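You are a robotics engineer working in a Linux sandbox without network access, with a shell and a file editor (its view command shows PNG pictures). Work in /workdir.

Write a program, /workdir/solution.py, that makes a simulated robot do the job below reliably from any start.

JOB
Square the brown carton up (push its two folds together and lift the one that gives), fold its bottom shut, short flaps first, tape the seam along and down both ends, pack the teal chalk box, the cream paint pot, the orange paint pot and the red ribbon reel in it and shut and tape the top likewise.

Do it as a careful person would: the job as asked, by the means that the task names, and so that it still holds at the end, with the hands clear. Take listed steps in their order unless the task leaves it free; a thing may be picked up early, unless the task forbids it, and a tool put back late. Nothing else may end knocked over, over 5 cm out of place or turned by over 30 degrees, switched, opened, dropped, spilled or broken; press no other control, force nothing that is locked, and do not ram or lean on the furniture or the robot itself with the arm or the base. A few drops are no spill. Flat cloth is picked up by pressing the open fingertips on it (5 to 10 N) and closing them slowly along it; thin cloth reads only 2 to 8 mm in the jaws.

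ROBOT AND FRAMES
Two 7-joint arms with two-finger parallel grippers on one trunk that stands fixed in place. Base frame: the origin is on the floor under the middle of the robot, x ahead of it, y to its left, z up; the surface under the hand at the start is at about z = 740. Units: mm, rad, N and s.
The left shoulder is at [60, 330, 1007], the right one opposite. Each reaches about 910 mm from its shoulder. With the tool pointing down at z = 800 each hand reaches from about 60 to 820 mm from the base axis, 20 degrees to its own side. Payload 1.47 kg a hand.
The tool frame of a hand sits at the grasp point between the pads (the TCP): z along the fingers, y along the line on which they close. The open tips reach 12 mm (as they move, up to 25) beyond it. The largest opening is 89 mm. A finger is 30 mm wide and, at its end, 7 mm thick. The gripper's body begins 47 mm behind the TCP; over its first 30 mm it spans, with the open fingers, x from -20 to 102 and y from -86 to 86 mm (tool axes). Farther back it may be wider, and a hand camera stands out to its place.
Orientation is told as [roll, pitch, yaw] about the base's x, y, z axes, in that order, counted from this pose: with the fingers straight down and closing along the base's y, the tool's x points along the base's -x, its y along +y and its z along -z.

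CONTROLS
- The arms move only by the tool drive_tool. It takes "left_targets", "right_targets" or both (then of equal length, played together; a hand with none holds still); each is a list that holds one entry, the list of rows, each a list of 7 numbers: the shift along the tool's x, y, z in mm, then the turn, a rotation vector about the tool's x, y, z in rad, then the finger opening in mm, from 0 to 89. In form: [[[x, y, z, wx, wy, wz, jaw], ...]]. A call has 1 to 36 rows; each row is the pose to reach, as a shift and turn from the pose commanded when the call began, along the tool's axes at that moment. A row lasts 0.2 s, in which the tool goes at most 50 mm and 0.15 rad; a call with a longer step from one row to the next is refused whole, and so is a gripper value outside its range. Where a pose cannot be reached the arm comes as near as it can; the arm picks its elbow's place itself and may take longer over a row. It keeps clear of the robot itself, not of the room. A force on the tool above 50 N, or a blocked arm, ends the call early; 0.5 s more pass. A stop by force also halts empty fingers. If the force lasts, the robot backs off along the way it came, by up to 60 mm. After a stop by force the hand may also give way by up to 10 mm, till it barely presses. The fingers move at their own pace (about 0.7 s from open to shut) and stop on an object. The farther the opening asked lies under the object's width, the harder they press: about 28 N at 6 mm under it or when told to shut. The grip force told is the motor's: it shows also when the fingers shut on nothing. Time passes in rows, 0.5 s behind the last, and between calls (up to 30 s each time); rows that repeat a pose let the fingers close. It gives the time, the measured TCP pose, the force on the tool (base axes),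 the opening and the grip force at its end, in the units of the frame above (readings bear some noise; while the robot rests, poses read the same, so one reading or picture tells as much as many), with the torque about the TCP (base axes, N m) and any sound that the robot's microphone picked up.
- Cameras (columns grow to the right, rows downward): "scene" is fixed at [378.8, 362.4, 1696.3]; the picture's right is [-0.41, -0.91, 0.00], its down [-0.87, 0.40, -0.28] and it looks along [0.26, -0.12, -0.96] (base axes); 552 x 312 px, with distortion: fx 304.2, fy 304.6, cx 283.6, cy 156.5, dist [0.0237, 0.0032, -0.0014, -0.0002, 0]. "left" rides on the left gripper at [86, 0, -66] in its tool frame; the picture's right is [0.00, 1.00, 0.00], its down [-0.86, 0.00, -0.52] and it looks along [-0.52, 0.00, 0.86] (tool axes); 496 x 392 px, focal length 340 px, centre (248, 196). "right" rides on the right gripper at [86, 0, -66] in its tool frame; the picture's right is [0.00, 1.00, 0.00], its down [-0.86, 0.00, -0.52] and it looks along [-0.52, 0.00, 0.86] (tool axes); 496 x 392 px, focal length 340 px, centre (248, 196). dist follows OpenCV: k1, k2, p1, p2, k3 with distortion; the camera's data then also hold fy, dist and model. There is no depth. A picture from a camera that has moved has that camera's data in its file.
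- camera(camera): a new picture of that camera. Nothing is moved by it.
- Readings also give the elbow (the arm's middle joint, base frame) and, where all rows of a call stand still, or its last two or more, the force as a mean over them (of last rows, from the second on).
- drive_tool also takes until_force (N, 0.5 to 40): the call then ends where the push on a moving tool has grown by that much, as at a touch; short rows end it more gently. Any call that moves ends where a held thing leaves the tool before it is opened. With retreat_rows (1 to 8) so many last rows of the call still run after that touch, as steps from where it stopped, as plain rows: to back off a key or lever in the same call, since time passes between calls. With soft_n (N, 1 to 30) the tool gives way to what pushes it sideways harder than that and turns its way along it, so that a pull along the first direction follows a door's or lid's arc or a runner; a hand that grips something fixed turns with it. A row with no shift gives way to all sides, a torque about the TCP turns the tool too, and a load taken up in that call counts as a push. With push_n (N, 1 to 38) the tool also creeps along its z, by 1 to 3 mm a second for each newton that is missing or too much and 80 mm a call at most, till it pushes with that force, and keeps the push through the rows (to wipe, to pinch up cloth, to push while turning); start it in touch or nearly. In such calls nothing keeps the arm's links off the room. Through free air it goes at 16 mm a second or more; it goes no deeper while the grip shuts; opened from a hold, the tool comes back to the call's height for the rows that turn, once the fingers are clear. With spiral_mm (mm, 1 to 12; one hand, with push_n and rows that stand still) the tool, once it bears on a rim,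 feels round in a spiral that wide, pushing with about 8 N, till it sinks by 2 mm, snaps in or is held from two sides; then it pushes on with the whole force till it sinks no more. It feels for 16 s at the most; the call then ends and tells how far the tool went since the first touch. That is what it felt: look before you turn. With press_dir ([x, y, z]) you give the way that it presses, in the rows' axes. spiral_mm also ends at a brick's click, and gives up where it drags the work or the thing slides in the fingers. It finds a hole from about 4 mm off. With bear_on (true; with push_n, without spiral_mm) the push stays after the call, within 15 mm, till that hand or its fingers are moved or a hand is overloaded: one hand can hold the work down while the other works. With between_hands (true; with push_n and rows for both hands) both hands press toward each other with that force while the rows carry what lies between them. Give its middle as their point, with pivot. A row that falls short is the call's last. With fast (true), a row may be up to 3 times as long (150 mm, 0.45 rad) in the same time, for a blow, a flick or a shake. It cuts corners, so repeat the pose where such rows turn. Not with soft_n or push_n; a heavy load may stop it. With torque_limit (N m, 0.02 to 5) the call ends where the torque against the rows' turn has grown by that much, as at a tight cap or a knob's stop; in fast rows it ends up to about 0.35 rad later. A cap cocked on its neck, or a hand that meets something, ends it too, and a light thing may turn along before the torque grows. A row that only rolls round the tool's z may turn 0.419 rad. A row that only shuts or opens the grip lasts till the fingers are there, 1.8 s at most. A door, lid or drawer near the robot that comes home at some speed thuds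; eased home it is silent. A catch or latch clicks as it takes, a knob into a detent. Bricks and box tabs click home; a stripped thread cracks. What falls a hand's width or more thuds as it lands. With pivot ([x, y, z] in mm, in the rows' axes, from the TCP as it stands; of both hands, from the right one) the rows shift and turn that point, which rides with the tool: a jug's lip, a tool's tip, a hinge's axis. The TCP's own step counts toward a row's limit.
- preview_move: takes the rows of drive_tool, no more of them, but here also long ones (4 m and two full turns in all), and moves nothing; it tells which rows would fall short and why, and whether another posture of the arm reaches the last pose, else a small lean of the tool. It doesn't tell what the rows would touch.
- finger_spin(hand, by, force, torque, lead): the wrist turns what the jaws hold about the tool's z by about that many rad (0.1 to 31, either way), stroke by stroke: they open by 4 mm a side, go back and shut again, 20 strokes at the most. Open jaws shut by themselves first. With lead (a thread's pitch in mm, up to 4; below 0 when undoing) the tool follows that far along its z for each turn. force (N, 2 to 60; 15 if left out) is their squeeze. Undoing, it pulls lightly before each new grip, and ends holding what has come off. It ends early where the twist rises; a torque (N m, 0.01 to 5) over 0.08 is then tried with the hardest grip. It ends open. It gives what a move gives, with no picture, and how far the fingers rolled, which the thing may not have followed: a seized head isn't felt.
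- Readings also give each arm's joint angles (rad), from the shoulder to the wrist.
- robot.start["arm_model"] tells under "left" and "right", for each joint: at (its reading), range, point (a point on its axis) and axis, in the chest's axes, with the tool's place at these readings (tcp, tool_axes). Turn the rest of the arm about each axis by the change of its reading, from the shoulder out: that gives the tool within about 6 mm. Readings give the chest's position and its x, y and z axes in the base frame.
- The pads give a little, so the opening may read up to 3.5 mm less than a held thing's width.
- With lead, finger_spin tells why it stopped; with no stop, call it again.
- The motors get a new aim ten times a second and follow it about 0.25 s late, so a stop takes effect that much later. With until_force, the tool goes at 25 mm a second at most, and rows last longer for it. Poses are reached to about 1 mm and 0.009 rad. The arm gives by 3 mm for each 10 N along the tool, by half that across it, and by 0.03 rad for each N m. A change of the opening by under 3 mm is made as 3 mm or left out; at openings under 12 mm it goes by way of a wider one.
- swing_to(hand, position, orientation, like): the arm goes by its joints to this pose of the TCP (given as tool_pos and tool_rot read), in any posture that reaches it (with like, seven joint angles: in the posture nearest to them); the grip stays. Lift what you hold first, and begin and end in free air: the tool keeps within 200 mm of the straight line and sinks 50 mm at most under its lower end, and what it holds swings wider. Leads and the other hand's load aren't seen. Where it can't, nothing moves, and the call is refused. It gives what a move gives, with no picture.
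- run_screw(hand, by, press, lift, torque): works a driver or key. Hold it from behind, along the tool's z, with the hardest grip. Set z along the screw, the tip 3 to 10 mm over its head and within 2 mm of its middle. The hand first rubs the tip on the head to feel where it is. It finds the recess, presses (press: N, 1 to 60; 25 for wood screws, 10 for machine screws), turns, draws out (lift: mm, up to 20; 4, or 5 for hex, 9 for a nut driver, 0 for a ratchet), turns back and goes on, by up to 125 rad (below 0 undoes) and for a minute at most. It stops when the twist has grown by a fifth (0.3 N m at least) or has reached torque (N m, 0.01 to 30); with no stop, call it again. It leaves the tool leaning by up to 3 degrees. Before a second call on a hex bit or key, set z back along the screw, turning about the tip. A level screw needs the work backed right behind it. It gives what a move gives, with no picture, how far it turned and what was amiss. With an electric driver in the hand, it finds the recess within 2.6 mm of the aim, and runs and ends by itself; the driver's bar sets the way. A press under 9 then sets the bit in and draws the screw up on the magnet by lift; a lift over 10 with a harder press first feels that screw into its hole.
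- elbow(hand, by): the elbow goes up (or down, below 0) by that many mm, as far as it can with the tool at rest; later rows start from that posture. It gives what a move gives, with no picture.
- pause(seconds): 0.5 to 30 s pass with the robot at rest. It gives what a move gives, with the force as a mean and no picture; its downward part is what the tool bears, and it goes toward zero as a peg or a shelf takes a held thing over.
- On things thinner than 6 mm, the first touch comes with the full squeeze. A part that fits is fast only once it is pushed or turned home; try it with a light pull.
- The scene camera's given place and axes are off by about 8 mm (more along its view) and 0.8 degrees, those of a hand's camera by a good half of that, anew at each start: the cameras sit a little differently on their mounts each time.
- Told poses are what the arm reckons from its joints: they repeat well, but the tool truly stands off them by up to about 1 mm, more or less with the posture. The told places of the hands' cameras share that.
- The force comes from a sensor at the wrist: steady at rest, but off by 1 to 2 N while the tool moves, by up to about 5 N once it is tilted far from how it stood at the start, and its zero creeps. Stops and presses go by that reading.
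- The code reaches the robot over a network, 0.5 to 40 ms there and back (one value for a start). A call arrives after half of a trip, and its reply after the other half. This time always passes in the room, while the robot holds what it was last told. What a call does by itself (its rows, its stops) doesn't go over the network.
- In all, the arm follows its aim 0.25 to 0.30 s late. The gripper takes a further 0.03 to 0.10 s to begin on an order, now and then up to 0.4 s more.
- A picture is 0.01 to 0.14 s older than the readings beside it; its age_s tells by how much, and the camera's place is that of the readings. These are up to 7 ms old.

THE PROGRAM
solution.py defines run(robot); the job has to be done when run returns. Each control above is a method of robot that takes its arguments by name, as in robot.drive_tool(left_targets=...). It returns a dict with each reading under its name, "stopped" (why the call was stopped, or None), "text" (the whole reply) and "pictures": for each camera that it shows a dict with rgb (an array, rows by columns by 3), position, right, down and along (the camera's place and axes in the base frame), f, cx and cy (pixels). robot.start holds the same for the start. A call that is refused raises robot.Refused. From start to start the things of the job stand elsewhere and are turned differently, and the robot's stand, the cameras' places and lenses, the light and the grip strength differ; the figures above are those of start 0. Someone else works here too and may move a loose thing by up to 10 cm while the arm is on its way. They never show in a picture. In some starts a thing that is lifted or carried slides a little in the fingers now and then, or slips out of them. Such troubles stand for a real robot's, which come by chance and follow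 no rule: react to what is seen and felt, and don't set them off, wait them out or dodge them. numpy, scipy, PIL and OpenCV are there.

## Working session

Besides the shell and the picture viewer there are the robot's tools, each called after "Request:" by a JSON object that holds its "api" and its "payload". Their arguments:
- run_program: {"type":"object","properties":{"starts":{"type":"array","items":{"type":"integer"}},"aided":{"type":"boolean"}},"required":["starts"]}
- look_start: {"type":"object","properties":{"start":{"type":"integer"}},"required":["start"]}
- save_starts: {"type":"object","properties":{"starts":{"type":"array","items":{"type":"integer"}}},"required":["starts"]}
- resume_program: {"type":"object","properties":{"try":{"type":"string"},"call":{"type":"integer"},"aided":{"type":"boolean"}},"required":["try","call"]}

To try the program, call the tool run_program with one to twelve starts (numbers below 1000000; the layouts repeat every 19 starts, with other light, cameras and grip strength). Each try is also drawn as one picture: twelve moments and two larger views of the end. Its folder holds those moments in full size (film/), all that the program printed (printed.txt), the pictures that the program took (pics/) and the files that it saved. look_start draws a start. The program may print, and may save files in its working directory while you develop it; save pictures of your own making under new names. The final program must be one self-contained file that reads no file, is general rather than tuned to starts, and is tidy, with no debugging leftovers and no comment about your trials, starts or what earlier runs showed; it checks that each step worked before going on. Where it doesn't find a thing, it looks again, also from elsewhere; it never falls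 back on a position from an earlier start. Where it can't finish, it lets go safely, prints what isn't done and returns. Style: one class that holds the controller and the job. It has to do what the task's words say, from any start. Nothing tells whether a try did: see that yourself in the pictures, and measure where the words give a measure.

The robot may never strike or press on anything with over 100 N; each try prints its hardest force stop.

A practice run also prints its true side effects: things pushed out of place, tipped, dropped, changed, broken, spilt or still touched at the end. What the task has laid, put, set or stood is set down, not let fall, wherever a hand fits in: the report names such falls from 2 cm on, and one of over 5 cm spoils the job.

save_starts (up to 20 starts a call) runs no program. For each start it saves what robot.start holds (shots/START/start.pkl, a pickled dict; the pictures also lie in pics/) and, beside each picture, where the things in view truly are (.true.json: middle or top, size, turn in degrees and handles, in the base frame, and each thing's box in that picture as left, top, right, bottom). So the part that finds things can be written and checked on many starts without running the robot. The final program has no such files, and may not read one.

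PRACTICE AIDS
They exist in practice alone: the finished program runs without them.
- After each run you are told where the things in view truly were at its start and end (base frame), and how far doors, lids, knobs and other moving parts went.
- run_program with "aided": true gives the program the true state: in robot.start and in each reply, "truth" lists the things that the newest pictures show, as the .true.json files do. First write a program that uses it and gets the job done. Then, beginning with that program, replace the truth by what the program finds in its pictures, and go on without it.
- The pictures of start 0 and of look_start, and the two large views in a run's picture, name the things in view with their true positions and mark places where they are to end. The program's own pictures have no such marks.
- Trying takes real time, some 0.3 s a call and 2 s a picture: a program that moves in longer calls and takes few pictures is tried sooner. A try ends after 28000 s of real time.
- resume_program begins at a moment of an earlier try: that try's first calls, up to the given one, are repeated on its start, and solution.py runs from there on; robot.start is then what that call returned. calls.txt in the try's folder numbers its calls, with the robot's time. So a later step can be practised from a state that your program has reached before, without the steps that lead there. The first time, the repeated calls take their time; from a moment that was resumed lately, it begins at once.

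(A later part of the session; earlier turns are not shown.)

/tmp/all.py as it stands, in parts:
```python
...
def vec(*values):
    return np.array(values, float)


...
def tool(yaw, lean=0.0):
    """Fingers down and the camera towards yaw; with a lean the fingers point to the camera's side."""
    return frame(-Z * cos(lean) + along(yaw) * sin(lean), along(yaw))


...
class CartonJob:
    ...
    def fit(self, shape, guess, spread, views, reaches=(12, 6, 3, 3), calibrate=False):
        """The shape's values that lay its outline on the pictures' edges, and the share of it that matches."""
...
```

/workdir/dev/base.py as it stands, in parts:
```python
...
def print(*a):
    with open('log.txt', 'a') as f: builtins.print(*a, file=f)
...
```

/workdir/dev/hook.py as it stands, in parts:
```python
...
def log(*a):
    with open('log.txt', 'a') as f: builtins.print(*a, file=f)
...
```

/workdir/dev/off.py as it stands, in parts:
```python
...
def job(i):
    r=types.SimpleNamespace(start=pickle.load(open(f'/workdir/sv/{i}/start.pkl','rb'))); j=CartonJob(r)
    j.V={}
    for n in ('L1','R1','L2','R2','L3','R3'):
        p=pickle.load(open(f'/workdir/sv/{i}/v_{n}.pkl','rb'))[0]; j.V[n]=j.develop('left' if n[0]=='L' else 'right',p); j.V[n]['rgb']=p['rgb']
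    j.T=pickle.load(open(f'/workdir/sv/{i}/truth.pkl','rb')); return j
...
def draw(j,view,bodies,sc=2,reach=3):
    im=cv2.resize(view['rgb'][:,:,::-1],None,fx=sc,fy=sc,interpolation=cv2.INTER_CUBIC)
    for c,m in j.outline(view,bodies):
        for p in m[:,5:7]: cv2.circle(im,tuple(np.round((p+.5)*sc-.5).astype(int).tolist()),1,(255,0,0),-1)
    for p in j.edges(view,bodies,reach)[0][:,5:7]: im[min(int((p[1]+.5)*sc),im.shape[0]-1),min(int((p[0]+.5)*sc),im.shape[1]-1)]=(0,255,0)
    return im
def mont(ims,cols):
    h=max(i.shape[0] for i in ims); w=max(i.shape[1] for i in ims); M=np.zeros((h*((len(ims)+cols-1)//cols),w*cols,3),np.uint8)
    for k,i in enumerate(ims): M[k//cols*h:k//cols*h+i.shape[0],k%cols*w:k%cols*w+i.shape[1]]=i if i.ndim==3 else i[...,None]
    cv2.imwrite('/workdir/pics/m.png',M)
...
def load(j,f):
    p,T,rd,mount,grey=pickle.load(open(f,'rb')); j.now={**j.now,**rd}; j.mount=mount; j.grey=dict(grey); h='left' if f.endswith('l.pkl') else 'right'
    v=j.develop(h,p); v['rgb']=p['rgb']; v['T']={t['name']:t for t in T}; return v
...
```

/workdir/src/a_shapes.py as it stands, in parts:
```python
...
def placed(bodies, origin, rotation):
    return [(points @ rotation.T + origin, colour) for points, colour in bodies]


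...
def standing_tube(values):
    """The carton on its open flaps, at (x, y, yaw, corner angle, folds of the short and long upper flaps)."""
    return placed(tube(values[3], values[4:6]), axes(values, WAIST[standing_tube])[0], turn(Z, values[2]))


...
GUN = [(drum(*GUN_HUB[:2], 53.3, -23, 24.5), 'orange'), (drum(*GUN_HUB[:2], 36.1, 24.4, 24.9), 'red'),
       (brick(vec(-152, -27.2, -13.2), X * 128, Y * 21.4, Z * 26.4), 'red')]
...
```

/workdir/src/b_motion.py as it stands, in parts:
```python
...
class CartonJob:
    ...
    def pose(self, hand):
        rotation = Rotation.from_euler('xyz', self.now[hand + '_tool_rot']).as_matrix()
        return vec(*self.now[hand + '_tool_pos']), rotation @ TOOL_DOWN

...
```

```bash
cd /workdir; cat dev/lg.sh dev/lgs.sh; ls runs | tail -12; nproc
```

```text
#!/bin/bash
cd /workdir; d=$(ls -d runs/* | tail -1); echo $d; cut -c1-${1:-250} $d/log.txt; tail -5 $d/printed.txt | cut -c1-250
#!/bin/bash
# lgs.sh N [width]: logs of the last N runs, condensed
cd /workdir; for d in $(ls -d runs/* | tail -$1); do echo "== $d"; grep -v -E 'carry True|hold_flaps C|lay_tape C|fold_flaps C|place_for_blank|take_gun| snap ' $d/log.txt | sed -E 's/ [a-z][BT]=(90|-?[12])\b//g; s/ lW=(89|90|91)//; s/ t90//; s/find_carton/fc/; s/standing_tube/st/; s/upright_carton/up/; s/ +/ /g; s/array//' | cut -c1-${2:-150}; tail -3 $d/printed.txt | cut -c1-200; done
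058_start15
058_start8
058_start9
059_start9
060_start9
061_start9
062_start1
063_start1
064_start15
064_start16
064_start8
065_start15
2
```

```bash
cd /workdir; cat runs/065_start15/log.txt | cut -c1-220 | head -70; cat dev/off.py
```

```text
#145 seat_seen [-55.3 -13.8  49.8] 0.84 true 46.6 [-55.7 -17.4   1.7]
#147 take_gun [ 598.3 -234.5    5.4] 45.1 [-55.3 -17.5   1.8]
  #148 lay_tape<tap  l[ 330  250 1100] F[-0.5  0.  -0.2] w89 r[ 633 -157 1142] F[ 1.  -0.1 -3.5] w22  C[498 -30 864] y-12 t90 bB=40 fB=48 lB=88 lW=92
#149 seat_seen [-56.3 -15.2  47.6] 0.99 true 45.4 [-56.1 -17.4   2. ]
  #150 hold_flaps<l  l[ 440   61 1019] F[-0.1 -0.8 -0.4] w89 r[ 633 -156 1143] F[ 0.7 -0.1 -3.8] w22  C[498 -30 864] y-12 t90 bB=40 fB=48 lB=88 lW=92 rB=88
  #151 hold_flaps<l  l[440  61 978] F[-0.5 -0.3 -0.6] w89 r[ 633 -156 1143] F[ 0.8  0.1 -3.6] w22  C[498 -30 864] y-12 t90 bB=40 fB=48 lB=88 lW=92 rB=88
  #152 hold_flaps<l  l[437  61 948] F[-0.9  0.3  7.7] w32 r[ 633 -156 1143] F[ 0.5  0.  -3.5] w22  C[496 -31 864] y-11 t90 bB=82 fB=83 lB=89 lW=90 rB=89
  #153 hold_flaps<l  l[437  61 946] F[-1.2  0.   7.9] w32 r[ 633 -156 1143] F[ 0.8  0.1 -3.8] w22  C[496 -32 864] y-11 t90 bB=86 fB=86 lB=89 lW=90 rB=89
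  #154 hold_flaps<l  l[437  60 942] F[-1.9  0.1  7.9] w32 r[ 633 -156 1143] F[ 0.7  0.2 -3.7] w22  C[496 -31 864] y-11 t90 bB=90 fB=90 lB=90 lW=90 rB=90
  #155 hold_flaps<l  l[437  60 941] F[-1.5  0.4 12. ] w32 r[ 633 -156 1143] F[ 0.7  0.  -3.5] w22  C[496 -32 864] y-11 t90 bB=90 fB=90 lB=90 lW=90 rB=90
  #156 hold_flaps<l  l[437  60 940] F[-2.1  0.8 14.9] w32 r[ 633 -156 1143] F[ 0.8  0.  -3.6] w22  C[496 -32 864] y-11 t90 bB=90 fB=90 lB=90 lW=90 rB=90
#156 hold_flaps C[496 -32 864] y-11 t90 bB=90 fB=90 lB=90 lW=90 rB=90
  #157 lay_tape<tap  l[437  60 940] F[-2.   0.7 14.8] w32 r[ 671   10 1052] F[ 0.7  0.1 -3.3] w22  C[496 -32 864] y-11 t90 bB=90 fB=90 fT=1 lB=90 lW=90 rB=90
  #158 wall_press<l  l[437  60 940] F[-2.3  0.8 14.9] w32 r[ 654   12 1053] F[ 4.2 -0.7 -3.4] w22  C[496 -32 864] y-11 t90 bB=90 fB=90 fT=1 lB=90 lW=90 rB=90
  #159 wall_press<l  l[437  60 940] F[-2.5  0.8 15. ] w32 r[ 652   12 1053] F[ 5.5 -0.5 -3.8] w22  C[496 -32 864] y-11 t90 bB=90 fB=90 fT=1 lB=90 lW=90 rB=90
  #160 wall_press<l  l[437  60 940] F[-2.6  0.8 15. ] w32 r[ 651   12 1054] F[ 5.9 -0.5 -4.1] w22  C[496 -32 864] y-11 t90 bB=90 fB=90 fT=1 lB=90 lW=90 rB=90
  #161 lay_tape<tap  l[437  60 940] F[-2.6  0.8 15. ] w32 r[ 650   13 1107] F[ 5.7 -1.  -4.1] w22 rip C[496 -32 864] y-11 t90 bB=90 fB=90 fT=1 lB=90 lW=90 rB=90
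  #162 lay_tape<tap  l[437  60 940] F[-2.1  0.7 14.7] w32 r[ 643   16 1125] F[ 0.7  0.1 -3.9] w22 rip C[496 -32 864] y-11 t90 bB=90 fB=90 fT=1 lB=90 lW=90 rB=90
  #163 lay_tape<tap  l[437  60 940] F[-2.2  0.6 14.9] w32 r[ 638   17 1125] F[ 0.7 -0.1 -3.6] w22  C[496 -32 864] y-11 t90 bB=90 fB=90 fT=1 lB=90 lW=90 rB=90
  #164 lay_tape<tap  l[437  60 940] F[-2.   0.6 14.5] w32 r[ 638   17 1125] F[1.2 0.  3.1] w22  C[496 -32 864] y-11 t90 bB=90 fB=90 fT=1 lB=90 lW=90 rB=90
  #165 lay_tape<tap  l[437  60 940] F[-1.7  0.4 14.5] w32 r[ 608   23 1125] F[ 1.7 -0.1  5.4] w22 rip C[496 -32 864] y-11 t90 bB=90 fB=90 fT=1 lB=90 lW=90 rB=90
  #166 lay_tape<tap  l[437  60 940] F[-1.9  0.6 14.6] w32 r[ 577   31 1126] F[1.8 0.3 3.9] w22 rip C[496 -32 864] y-11 t90 bB=90 fB=90 fT=1 lB=90 lW=90 rB=90
  #167 lay_tape<tap  l[475 228 991] F[-0.4 -0.6 -0.5] w34 r[ 577   31 1126] F[1.5 0.1 4.6] w22  C[496 -32 864] y-11 t90 bB=90 fB=90 lB=90 lW=90 rB=90
  #168 lay_tape<tap  l[475 227 990] F[-0.3 -0.4 -0.4] w34 r[ 496   50 1122] F[1.  0.  4.3] w22 rip, rip C[496 -32 864] y-11 t90 bB=90 fB=90 lB=90 lW=90 rB=90
  #169 lay_tape<tap  l[475 227 990] F[-0.4 -0.3 -0.7] w34 r[ 415   69 1112] F[ 1.4 -0.2  4.2] w22 rip, rip C[496 -32 864] y-11 t90 bB=90 fB=90 lB=90 lW=90 rB=90
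  #170 lay_tape<tap  l[475 228 990] F[-0.2 -0.4 -0.5] w34 r[ 360   81 1104] F[1.  0.1 4. ] w22  C[496 -32 864] y-11 t90 bB=90 fB=90 lB=90 lW=90 rB=90
  #171 lay_tape<tap  l[475 228 990] F[-0.2 -0.2 -0.5] w34 r[ 307   93 1094] F[1.2 0.4 4.3] w22  C[496 -32 864] y-11 t90 bB=90 fB=90 lB=90 lW=90 rB=90
  #172 lay_tape<tap  l[550  82 947] F[-0.2  0.3 -0.6] w0 r[ 307   93 1094] F[0.8 0.5 4.4] w22  C[496 -32 864] y-11 t90 bB=90 fB=90 lB=90 lW=90 rB=90
  #173 lay_tape<tap  l[550  82 942] F[-0.2  0.1 -0.2] w0 r[ 307   93 1094] F[0.9 0.3 4.5] w22  C[496 -32 864] y-11 t90 bB=90 fB=90 lB=90 lW=90 rB=90
  #174 lay_tape<tap  l[551  82 937] F[-0.2  0.6  2.5] w0 r[ 307   93 1094] F[1.  0.3 4.4] w22  C[496 -32 864] y-11 t90 bB=90 fB=90 lB=90 lW=90 rB=90
  #175 lay_tape<tap  l[551  82 936] F[-3.3  1.9  8.1] w0 r[ 307   93 1094] F[1.  0.5 4.3] w22  C[496 -32 864] y-11 t90 bB=90 fB=90 lB=90 lW=90 rB=90
  #176 lay_tape<tap  l[551  82 936] F[-5.4  2.5 12.7] w0 r[ 307   93 1094] F[1.3 0.5 4.4] w22  C[496 -32 864] y-11 t90 bB=90 fB=90 lB=90 lW=90 rB=90
  #177 lay_tape<tap  l[551  82 936] F[-5.3  2.5 12.6] w0 r[ 307   93 1094] F[1.2 0.5 4.4] w22  C[496 -32 864] y-11 t90 bB=90 fB=90 lB=90 lW=90 rB=90
  #178 lay_tape<tap  l[551  82 936] F[-6.2  2.8 14.3] w0 r[ 307   93 1094] F[1.2 0.2 4.4] w22  C[496 -32 864] y-11 t90 bB=90 fB=90 lB=90 lW=90 rB=90
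  #179 lay_tape<tap  l[551  81 936] F[-3.8  1.7 13.9] w0 r[ 239  109 1042] F[ 0.6  0.5 -3.4] w22 snap C[497 -32 864] y-11 t90 bB=90 fB=90 fT=1 lB=90 lW=90 rB=90
  #180 wall_press<l  l[552  81 936] F[-0.2  0.1 12.5] w0 r[ 249  108 1042] F[-4.9  1.4 -3.3] w22  C[498 -32 864] y-11 t90 bB=90 fB=90 fT=1 lB=90 lW=90 rB=90
  #181 wall_press<l  l[552  81 936] F[-0.3 -0.1 12.4] w0 r[ 249  108 1042] F[-4.6  1.3 -3.5] w22  C[498 -32 864] y-11 t90 bB=90 fB=90 fT=1 lB=90 lW=90 rB=90
  #182 lay_tape<tap  l[552  81 936] F[-0.3  0.  12.5] w0 r[ 249  109 1024] F[-3.8  1.5 -3.2] w22  C[498 -32 864] y-11 t90 bB=90 fB=90 fT=1 lB=90 lW=90 rB=90
  #183 lay_tape<tap  l[553  81 936] F[ 0.  -0.1 12.2] w0 r[249 108 999] F[-4.5  1.1 -3.1] w22  C[499 -32 864] y-10 t90 bB=90 fB=90 lB=90 lW=90 rB=90
  #184 lay_tape<tap  l[553  81 936] F[ 0.   0.  12.4] w0 r[ 259  105 1008] F[-4.   1.  -3.3] w22  C[499 -32 864] y-10 t90 bB=90 fB=90 lB=90 lW=90 rB=90
  #185 lay_tape<tap  l[553  81 936] F[-0.1  0.1 12.5] w0 r[ 270  103 1017] F[-3.8  1.1 -3.7] w22  C[499 -32 864] y-10 t90 bB=90 fB=90 lB=90 lW=90 rB=90
  #186 lay_tape<tap  l[553  81 936] F[ 0.   0.1 12.4] w0 r[ 282  100 1024] F[-3.2  1.1 -3.9] w22  C[499 -32 864] y-10 t90 bB=90 fB=90 lB=90 lW=90 rB=90
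  #187 lay_tape<tap  l[553  81 936] F[ 0.4  0.1 12.3] w0 r[ 292   98 1032] F[-6.6  1.3 -2. ] w22  C[499 -32 864] y-10 t90 bB=90 fB=90 lB=90 lW=90 rB=90
  #188 lay_tape<tap  l[554  81 936] F[ 2.5 -0.6 11.7] w0 r[ 303   96 1042] F[-7.9  2.  -0.3] w22  C[500 -32 864] y-10 t90 bB=90 fB=90 lB=90 lW=90 rB=90
  #189 lay_tape<tap  l[554  82 936] F[ 4.  -0.8 11.1] w0 r[ 314   94 1049] F[-10.3   1.5   3.3] w22  C[501 -32 864] y-10 t90 bB=90 fB=90 lB=90 lW=90 rB=90
  #190 lay_tape<tap  l[554  82 936] F[ 4.2 -0.7 10.9] w0 r[ 325   91 1056] F[-11.7   1.6   5.2] w23  C[501 -32 864] y-10 t90 bB=90 fB=90 lB=90 lW=90 rB=90
  #191 lay_tape<tap  l[554  82 936] F[ 4.3 -0.9 11. ] w0 r[ 338   88 1062] F[-11.9   2.6   7.4] w23  C[501 -32 864] y-10 t90 bB=90 fB=90 lB=90 lW=90 rB=90
  #192 lay_tape<tap  l[554  82 936] F[ 4.4 -0.9 10.8] w0 r[ 351   85 1067] F[-12.3   2.9  10.1] w24  C[501 -32 864] y-10 t90 bB=90 fB=90 lB=90 lW=90 rB=90
  #193 lay_tape<tap  l[554  82 936] F[ 3.4 -0.6 11.5] w0 r[ 325   89 1152] F[ 0.4  0.1 -3.6] w22  C[501 -32 864] y-10 t90 bB=90 fB=90 lB=90 lW=90 rB=90
  #194 lay_tape<tap  l[551  82 987] F[-0.3  0.1 -0.7] w0 r[ 325   89 1152] F[ 0.1  0.  -3.7] w22  C[498 -32 864] y-10 t90 bB=90 fB=90 lB=90 lW=90 rB=90
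  #195 park<lay_tap  l[ 330  250 1099] F[-0.1 -0.2 -0.2] w89 r[ 325   90 1152] F[ 0.6  0.4 -3.8] w22  C[498 -32 864] y-10 t90 bB=90 fB=90 lB=90 lW=90 rB=90
  #196 lay_tape<tap  l[ 330  250 1100] F[-0.2 -0.2  0.1] w89 r[ 511 -128 1166] F[ 0.1  0.9 -3.8] w22  C[498 -32 864] y-10 t90 bB=90 fB=90 lB=90 lW=90 rB=90
#197 seat_seen [-62.3 -14.7  46.9] 0.99 true 44.7 [-61.  -17.3   1.2]
#197 lay_tape C[498 -32 864] y-10 t90 bB=90 fB=90 lB=90 lW=90
#203 put_gun_back (array([ 599, -234,  769]), 5.0, 0)
#209 find_carton standing_tube [512.4  41.7 -10.4  90.8  90.   91.9] [0.71, 0.71] C[498 -32 864] y-10 t90 bB=90 fB=90 lB=90 lW=90 rB=90
#209 tape_shows [0.67, 0.0, 1.0]
# offline harness
import sys,pickle,time,types,glob
sys.path.insert(0,'/workdir/dev')
import numpy as np
np.set_printoptions(precision=1,suppress=True,linewidth=200)
src=''.join(open(f).read()+'\n\n' for f in sorted(glob.glob('/workdir/src/*.py')))
exec(compile(src,'all','exec'),globals())
open('/tmp/all.py','w').write(src)
def job(i):
    r=types.SimpleNamespace(start=pickle.load(open(f'/workdir/sv/{i}/start.pkl','rb'))); j=CartonJob(r)
    j.V={}
    for n in ('L1','R1','L2','R2','L3','R3'):
        p=pickle.load(open(f'/workdir/sv/{i}/v_{n}.pkl','rb'))[0]; j.V[n]=j.develop('left' if n[0]=='L' else 'right',p); j.V[n]['rgb']=p['rgb']
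    j.T=pickle.load(open(f'/workdir/sv/{i}/truth.pkl','rb')); return j
def true_blank(T):
    loc={'front bottom flap':(0,-86),'front top flap':(0,86),'back bottom flap':(150,-86),'back top flap':(150,86),'back wall':(150,0),'left wall':(-35,0),'left bottom flap':(-35,-82),'left top flap':(-35,82)}
    P=[(loc[k],T['brown carton '+k]['centre'][:2]) for k in loc if 'brown carton '+k in T]
    a=np.array([complex(*p[0]) for p in P])-75; b=np.array([complex(*p[1]) for p in P])
    r=np.vdot(a-a.mean(),b-b.mean()); r/=abs(r); c=b.mean()-r*a.mean(); return vec(c.real,c.imag,np.degrees(np.angle(r)))
def draw(j,view,bodies,sc=2,reach=3):
    im=cv2.resize(view['rgb'][:,:,::-1],None,fx=sc,fy=sc,interpolation=cv2.INTER_CUBIC)
    for c,m in j.outline(view,bodies):
        for p in m[:,5:7]: cv2.circle(im,tuple(np.round((p+.5)*sc-.5).astype(int).tolist()),1,(255,0,0),-1)
    for p in j.edges(view,bodies,reach)[0][:,5:7]: im[min(int((p[1]+.5)*sc),im.shape[0]-1),min(int((p[0]+.5)*sc),im.shape[1]-1)]=(0,255,0)
    return im
def mont(ims,cols):
    h=max(i.shape[0] for i in ims); w=max(i.shape[1] for i in ims); M=np.zeros((h*((len(ims)+cols-1)//cols),w*cols,3),np.uint8)
    for k,i in enumerate(ims): M[k//cols*h:k//cols*h+i.shape[0],k%cols*w:k%cols*w+i.shape[1]]=i if i.ndim==3 else i[...,None]
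    cv2.imwrite('/workdir/pics/m.png',M)
def cal(i):
    import os
    j=job(i); V=j.V; f=f'/workdir/sv/{i}/cal.pkl'
    if os.path.exists(f): j.mount,j.blank=pickle.load(open(f,'rb')); return j
    a,q=j.fit(flat_blank,true_blank(j.T),(50,50,20),[V['L1'],V['R1']],(20,12,6))
    j.blank,q2=j.fit(flat_blank,a,(50,50,20),list(V.values()),(8,5,3,3),calibrate=True)
    pickle.dump((j.mount,j.blank),open(f,'wb')); return j
def load(j,f):
    p,T,rd,mount,grey=pickle.load(open(f,'rb')); j.now={**j.now,**rd}; j.mount=mount; j.grey=dict(grey); h='left' if f.endswith('l.pkl') else 'right'
    v=j.develop(h,p); v['rgb']=p['rgb']; v['T']={t['name']:t for t in T}; return v
def room(i):
    j=job(i); r=pickle.load(open(f'/workdir/sv/{i}/room.pkl','rb'))
    j.front,j.side,j.leaflet,j.carton,j.places=r['front'],r['side'],r['leaflet'],vec(*r['blank']),r['places']; return j
I=lambda v: np.round(v).astype(int)
```

```bash
cd /workdir; cat > dev/t17.py <<'E'
from off import *
import re
for run in ('064_start15','064_start8','065_start15'):
    L=[l for l in open(f'/workdir/runs/{run}/log.txt') if 'seat_seen' in l and l.startswith('#')]
    for l in L:
        n=int(l[1:].split()[0]); 
        fs=[f for k in range(n,n-2,-1) for f in glob.glob(f'/workdir/runs/{run}/v_{k:03d}r.pkl')]
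        j=job(int(run.split('start')[1])%19); v=load(j,fs[0]); v['darkest']=-9
        position,rotation=j.pose('right')
        out=[]
        for sp in ((10,3,4,5),(10,3,4,.3),(10,3,4,.05)):
            def hub(x):
                basis=rotation@tool(0,x[3]).T
                return placed(GUN[1:2],position-basis@vec(*x[:3]),basis)
            x,s=j.fit(hub,(-55,-17,0,45),sp,[v],(40,20,10,4)); out.append('%s %.2f'%(x,s))
        print(run[:3],l.strip()[:70],'|',*out)
E
cd dev; python3 t17.py
```

```text
064 #145 seat_seen [-55.1 -13.9  49.9] 0.78 true 46.0 [-56.1 -18.    2.3] | [-57.3 -14.    3.3  46.3] 0.98 [-57.9 -14.    5.   45.1] 0.96 [-58.  -14.    5.1  45. ] 0.95
064 #149 seat_seen [-56.  -15.1  48.1] 0.89 true 45.2 [-55.6 -17.    3.1] | [-57.6 -15.2   1.9  45.4] 1.00 [-57.8 -15.2   2.4  45.1] 1.00 [-57.9 -15.2   2.5  45. ] 1.00
064 #195 seat_seen [-62.3 -15.1  47.8] 0.96 true 45.7 [-61.7 -17.5   1.7] | [-63.6 -15.1   1.2  45.6] 1.00 [-63.9 -15.1   2.   45.1] 1.00 [-63.9 -15.1   2.   45. ] 1.00
064 #321 seat_seen [-55.5 -13.6  49.7] 0.79 true 46.6 [-56.  -17.9   0.9] | [-57.5 -13.7   3.   46.4] 0.99 [-58.1 -13.7   4.7  45.1] 0.95 [-58.2 -13.7   4.9  45. ] 0.95
064 #325 seat_seen [-56.1 -15.3  47.8] 0.94 true 45.9 [-55.1 -17.6   1.8] | [-57.4 -15.3   1.2  45.6] 1.00 [-57.7 -15.4   1.9  45.1] 1.00 [-57.8 -15.4   2.1  45. ] 1.00
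064 #370 seat_seen [-57.  -14.6  47.9] 0.96 true 45.9 [-56.3 -17.1   1.2] | [-58.1 -14.7   0.5  46.2] 1.00 [-58.7 -14.7   2.1  45.1] 1.00 [-58.8 -14.7   2.3  45. ] 1.00
064 #136 seat_seen [-55.8 -16.4  46.8] 0.90 true 45.6 [-55.4 -17.5  -1.8] | [-56.8 -16.4   0.4  44.9] 0.94 [-56.8 -16.4   0.3  45. ] 0.94 [-56.8 -16.4   0.3  45. ] 0.94
064 #140 seat_seen [-57.8 -16.3  45.6] 1.00 true 45.3 [-55.7 -17.3  -2. ] | [-57.9 -16.2  -1.9  45.5] 1.00 [-58.1 -16.2  -1.4  45.1] 1.00 [-58.1 -16.2  -1.3  45. ] 1.00
064 #183 seat_seen [-58.2 -15.4  44.3] 1.00 true 44.4 [-56.  -17.   -1.6] | [-58.  -15.4  -2.5  44.7] 1.00 [-57.8 -15.4  -2.8  44.9] 1.00 [-57.8 -15.4  -2.9  45. ] 1.00
064 #301 seat_seen [-56.3 -17.2  47.1] 0.97 true 45.1 [-56.4 -17.3  -1.5] | [-56.8 -17.2  -0.8  46.2] 0.96 [-57.3 -17.1   0.3  45.1] 0.97 [-57.3 -17.1   0.4  45. ] 0.97
064 #305 seat_seen [-57.5 -16.6  45.8] 0.97 true 45.4 [-55.6 -17.3  -1.8] | [-57.3 -16.6  -2.4  46.1] 0.99 [-57.8 -16.5  -1.3  45.1] 0.99 [-57.8 -16.5  -1.2  45. ] 0.99
064 #348 seat_seen [-58.2 -15.4  43.4] 1.00 true 43.5 [-55.8 -17.2  -1.6] | [-57.9 -15.4  -2.8  44.1] 1.00 [-57.5 -15.5  -3.6  45. ] 0.99 [-57.5 -15.6  -3.6  45. ] 0.99
065 #145 seat_seen [-55.3 -13.8  49.8] 0.84 true 46.6 [-55.7 -17.4   1.7] | [-57.1 -14.    2.4  46.8] 0.96 [-57.9 -13.9   4.7  45.2] 0.95 [-58.  -14.    4.9  45. ] 0.94
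065 #149 seat_seen [-56.3 -15.2  47.6] 0.99 true 45.4 [-56.1 -17.4   2. ] | [-57.4 -15.3   0.7  45.8] 1.00 [-57.8 -15.3   1.6  45.1] 1.00 [-57.9 -15.3   1.8  45. ] 1.00
065 #197 seat_seen [-62.3 -14.7  46.9] 0.99 true 44.7 [-61.  -17.3   1.2] | [-63.6 -14.7   1.2  44.6] 1.00 [-63.4 -14.7   0.8  44.9] 1.00 [-63.4 -14.7   0.7  45. ] 1.00
```

```bash
cd /workdir; grep -h find_carton runs/064_start*/log.txt | cut -c1-170 | sed 's/find_carton//'; grep -h STOP runs/06*/log.txt runs/058*/log.txt | cut -c1-170
```

```text
#47  lying_tube [525.4  77.2 -91.5   2. ] [0.96] C[528 154 742] y-92 t0 lW=2
#76  lying_tube [523.2   5.5 -91.5  82.4] [0.24, 0.92] lW=83
#88  standing_tube [515.5  43.8 -90.5  89.4  -0.    0.8] [0.85] C[439  45 864] y-90 t90 lW=90
#99  standing_tube [515.   43.1 -51.8  89.9   0.6   0.7] [0.75, 0.75] C[454  -3 864] y-51 t90 lW=89
#111  standing_tube [513.5  43.3 -14.4  89.7   0.8   0.7] [0.77, 0.77] C[494 -30 864] y-14 t90 lW=90
#133  standing_tube [510.9  44.6 -13.   92.1  86.   43.4] [0.62, 0.39, 0.62, 0.39] C[498 -30 864] y-12 t90 bB=40 fB=48 lB=88 lW=92 rB=88
#206  standing_tube [511.4  41.6 -10.5  90.9  90.   90.9] [0.76, 0.76] C[497 -32 864] y-10 t90 bB=90 fB=90 lB=90 lW=90 rB=90
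#219  carton_on_end [513.3  44.3 -14.3] [0.8, 0.8] C[495 -29 854] y-104 t90 bB=90 fB=90 lB=90 lW=90
#232  upright_carton [514.1  43.8 -13.9  89.6   1.1   2.8] [0.78, 0.78] C[495 -29 790] y166 t90 bB=90 fB=90 lW=90
#287  upright_carton [513.2  42.7 -13.4  89.7   1.    2.2] [0.77, 0.77] C[495 -31 790] y166 t90 bB=90 fB=90 lW=90
#309  upright_carton [513.   43.3 -13.3  91.5  86.7  42.6] [0.72, 0.4, 0.72, 0.4] C[495 -31 790] y166 t90 bB=90 bT=40 fB=90 fT=43 lB=90 lT=86 lW=90 rT=86
#379  upright_carton [515.8  41.5 -13.5  89.6  90.  108. ] [0.75, 0.75] C[498 -32 790] y167 t90 bB=90 bT=90 fB=90 fT=90 lB=90 lT=90 lW=90 rT=90
#54  lying_tube [486.5  25.5 -89.8  81.3] [0.31, 0.8, 0.8, 0.17, 0.01, 0.84, 0.8, 0.19, 0.2, 0.19] lW=82
#65  standing_tube [486.2  59.2 -90.   89.    0.4   0.9] [0.79, 0.79] C[409  60 864] y-90 t90 lW=90
#76  standing_tube [485.2  59.  -52.1  91.1   0.8   1.2] [0.79, 0.79] C[424  13 864] y-52 t90 bT=1 lW=89
#89  standing_tube [482.4  59.5 -14.8  87.4   0.5   1.8] [0.83, 0.84] C[461 -13 864] y-14 t90 bB=1 lW=88
#40  lying_tube [559.7 -10.5 -92.5   2.2] [0.97] C[563  64 742] y-93 t0 lW=2
#69  lying_tube [554.  -85.3 -93.3  82.9] [0.22, 0.96] lW=83
#81  standing_tube [508.7  45.1 -90.6  90.1   0.2   0.6] [0.87] C[432  45 864] y-90 t90 lW=90
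#93  standing_tube [507.   46.2 -52.   90.6  -0.    0.6] [0.83, 0.83] C[447  -2 864] y-52 t90 lW=90
#105  standing_tube [508.7  44.7 -14.1  89.5   0.3   0.9] [0.85, 0.85] C[490 -30 864] y-14 t90 lW=90
#127  standing_tube [504.7  48.4 -12.6  91.8  83.9  43.8] [0.6, 0.39, 0.6, 0.39] C[491 -30 864] y-13 t90 bB=40 fB=48 fT=2 lB=88 lW=92 rB=88
#192  standing_tube [503.6  45.6 -11.8  89.7  90.   99.8] [0.78, 0.78] C[489 -30 864] y-11 t90 bB=90 fB=90 fT=1 lB=90 lW=90 rB=90
#207  carton_on_end [506.9  45.7 -13.9] [0.8, 0.8] C[490 -30 854] y-104 t90 bB=90 fB=90 lB=90 lW=90
#220  upright_carton [508.2  45.4 -13.9  89.5   0.5   2.8] [0.84, 0.84] C[490 -29 790] y166 t90 bB=90 fB=90 lW=90 rB=90
#270  upright_carton [508.1  45.  -13.8  89.4   0.7   2.6] [0.81, 0.81] C[490 -30 790] y166 t90 bB=90 fB=90 lB=90 lW=90
#291  upright_carton [506.9  46.5 -13.8  90.3  86.   43.1] [0.77, 0.44, 0.77, 0.44] C[490 -30 790] y166 t90 bB=90 bT=40 fB=90 fT=44 lB=90 lT=86 lW=90 rT=86
#359  upright_carton [511.   43.9 -13.8  89.2  90.   95.2] [0.75, 0.75] C[494 -31 790] y166 t90 bB=90 bT=90 fB=90 fT=90 lB=90 lT=90 lW=90 rT=90
  #96 STOP fold_flaps<shut stopped in row 3 (left hand): the force on the tool passed its limit at 64 N (the readings
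  #98 STOP fold_flaps<shut stopped in row 5 (left hand): the force on the tool passed its limit at 57 N (the readings
```

```bash
cd /workdir; cat > dev/t18.py <<'E'
from off import *
j=job(8); ims=[]
for f in ('v_126l','v_127r'):
    v=load(j,f'/workdir/runs/064_start8/{f}.pkl'); ims.append(draw(j,v,standing_tube((504.7,48.4,-12.6,91.8,83.9,43.8)),2)[100:700,150:850])
mont(ims,2)
E
cd dev; python3 t18.py
```

```text
(no output)
```

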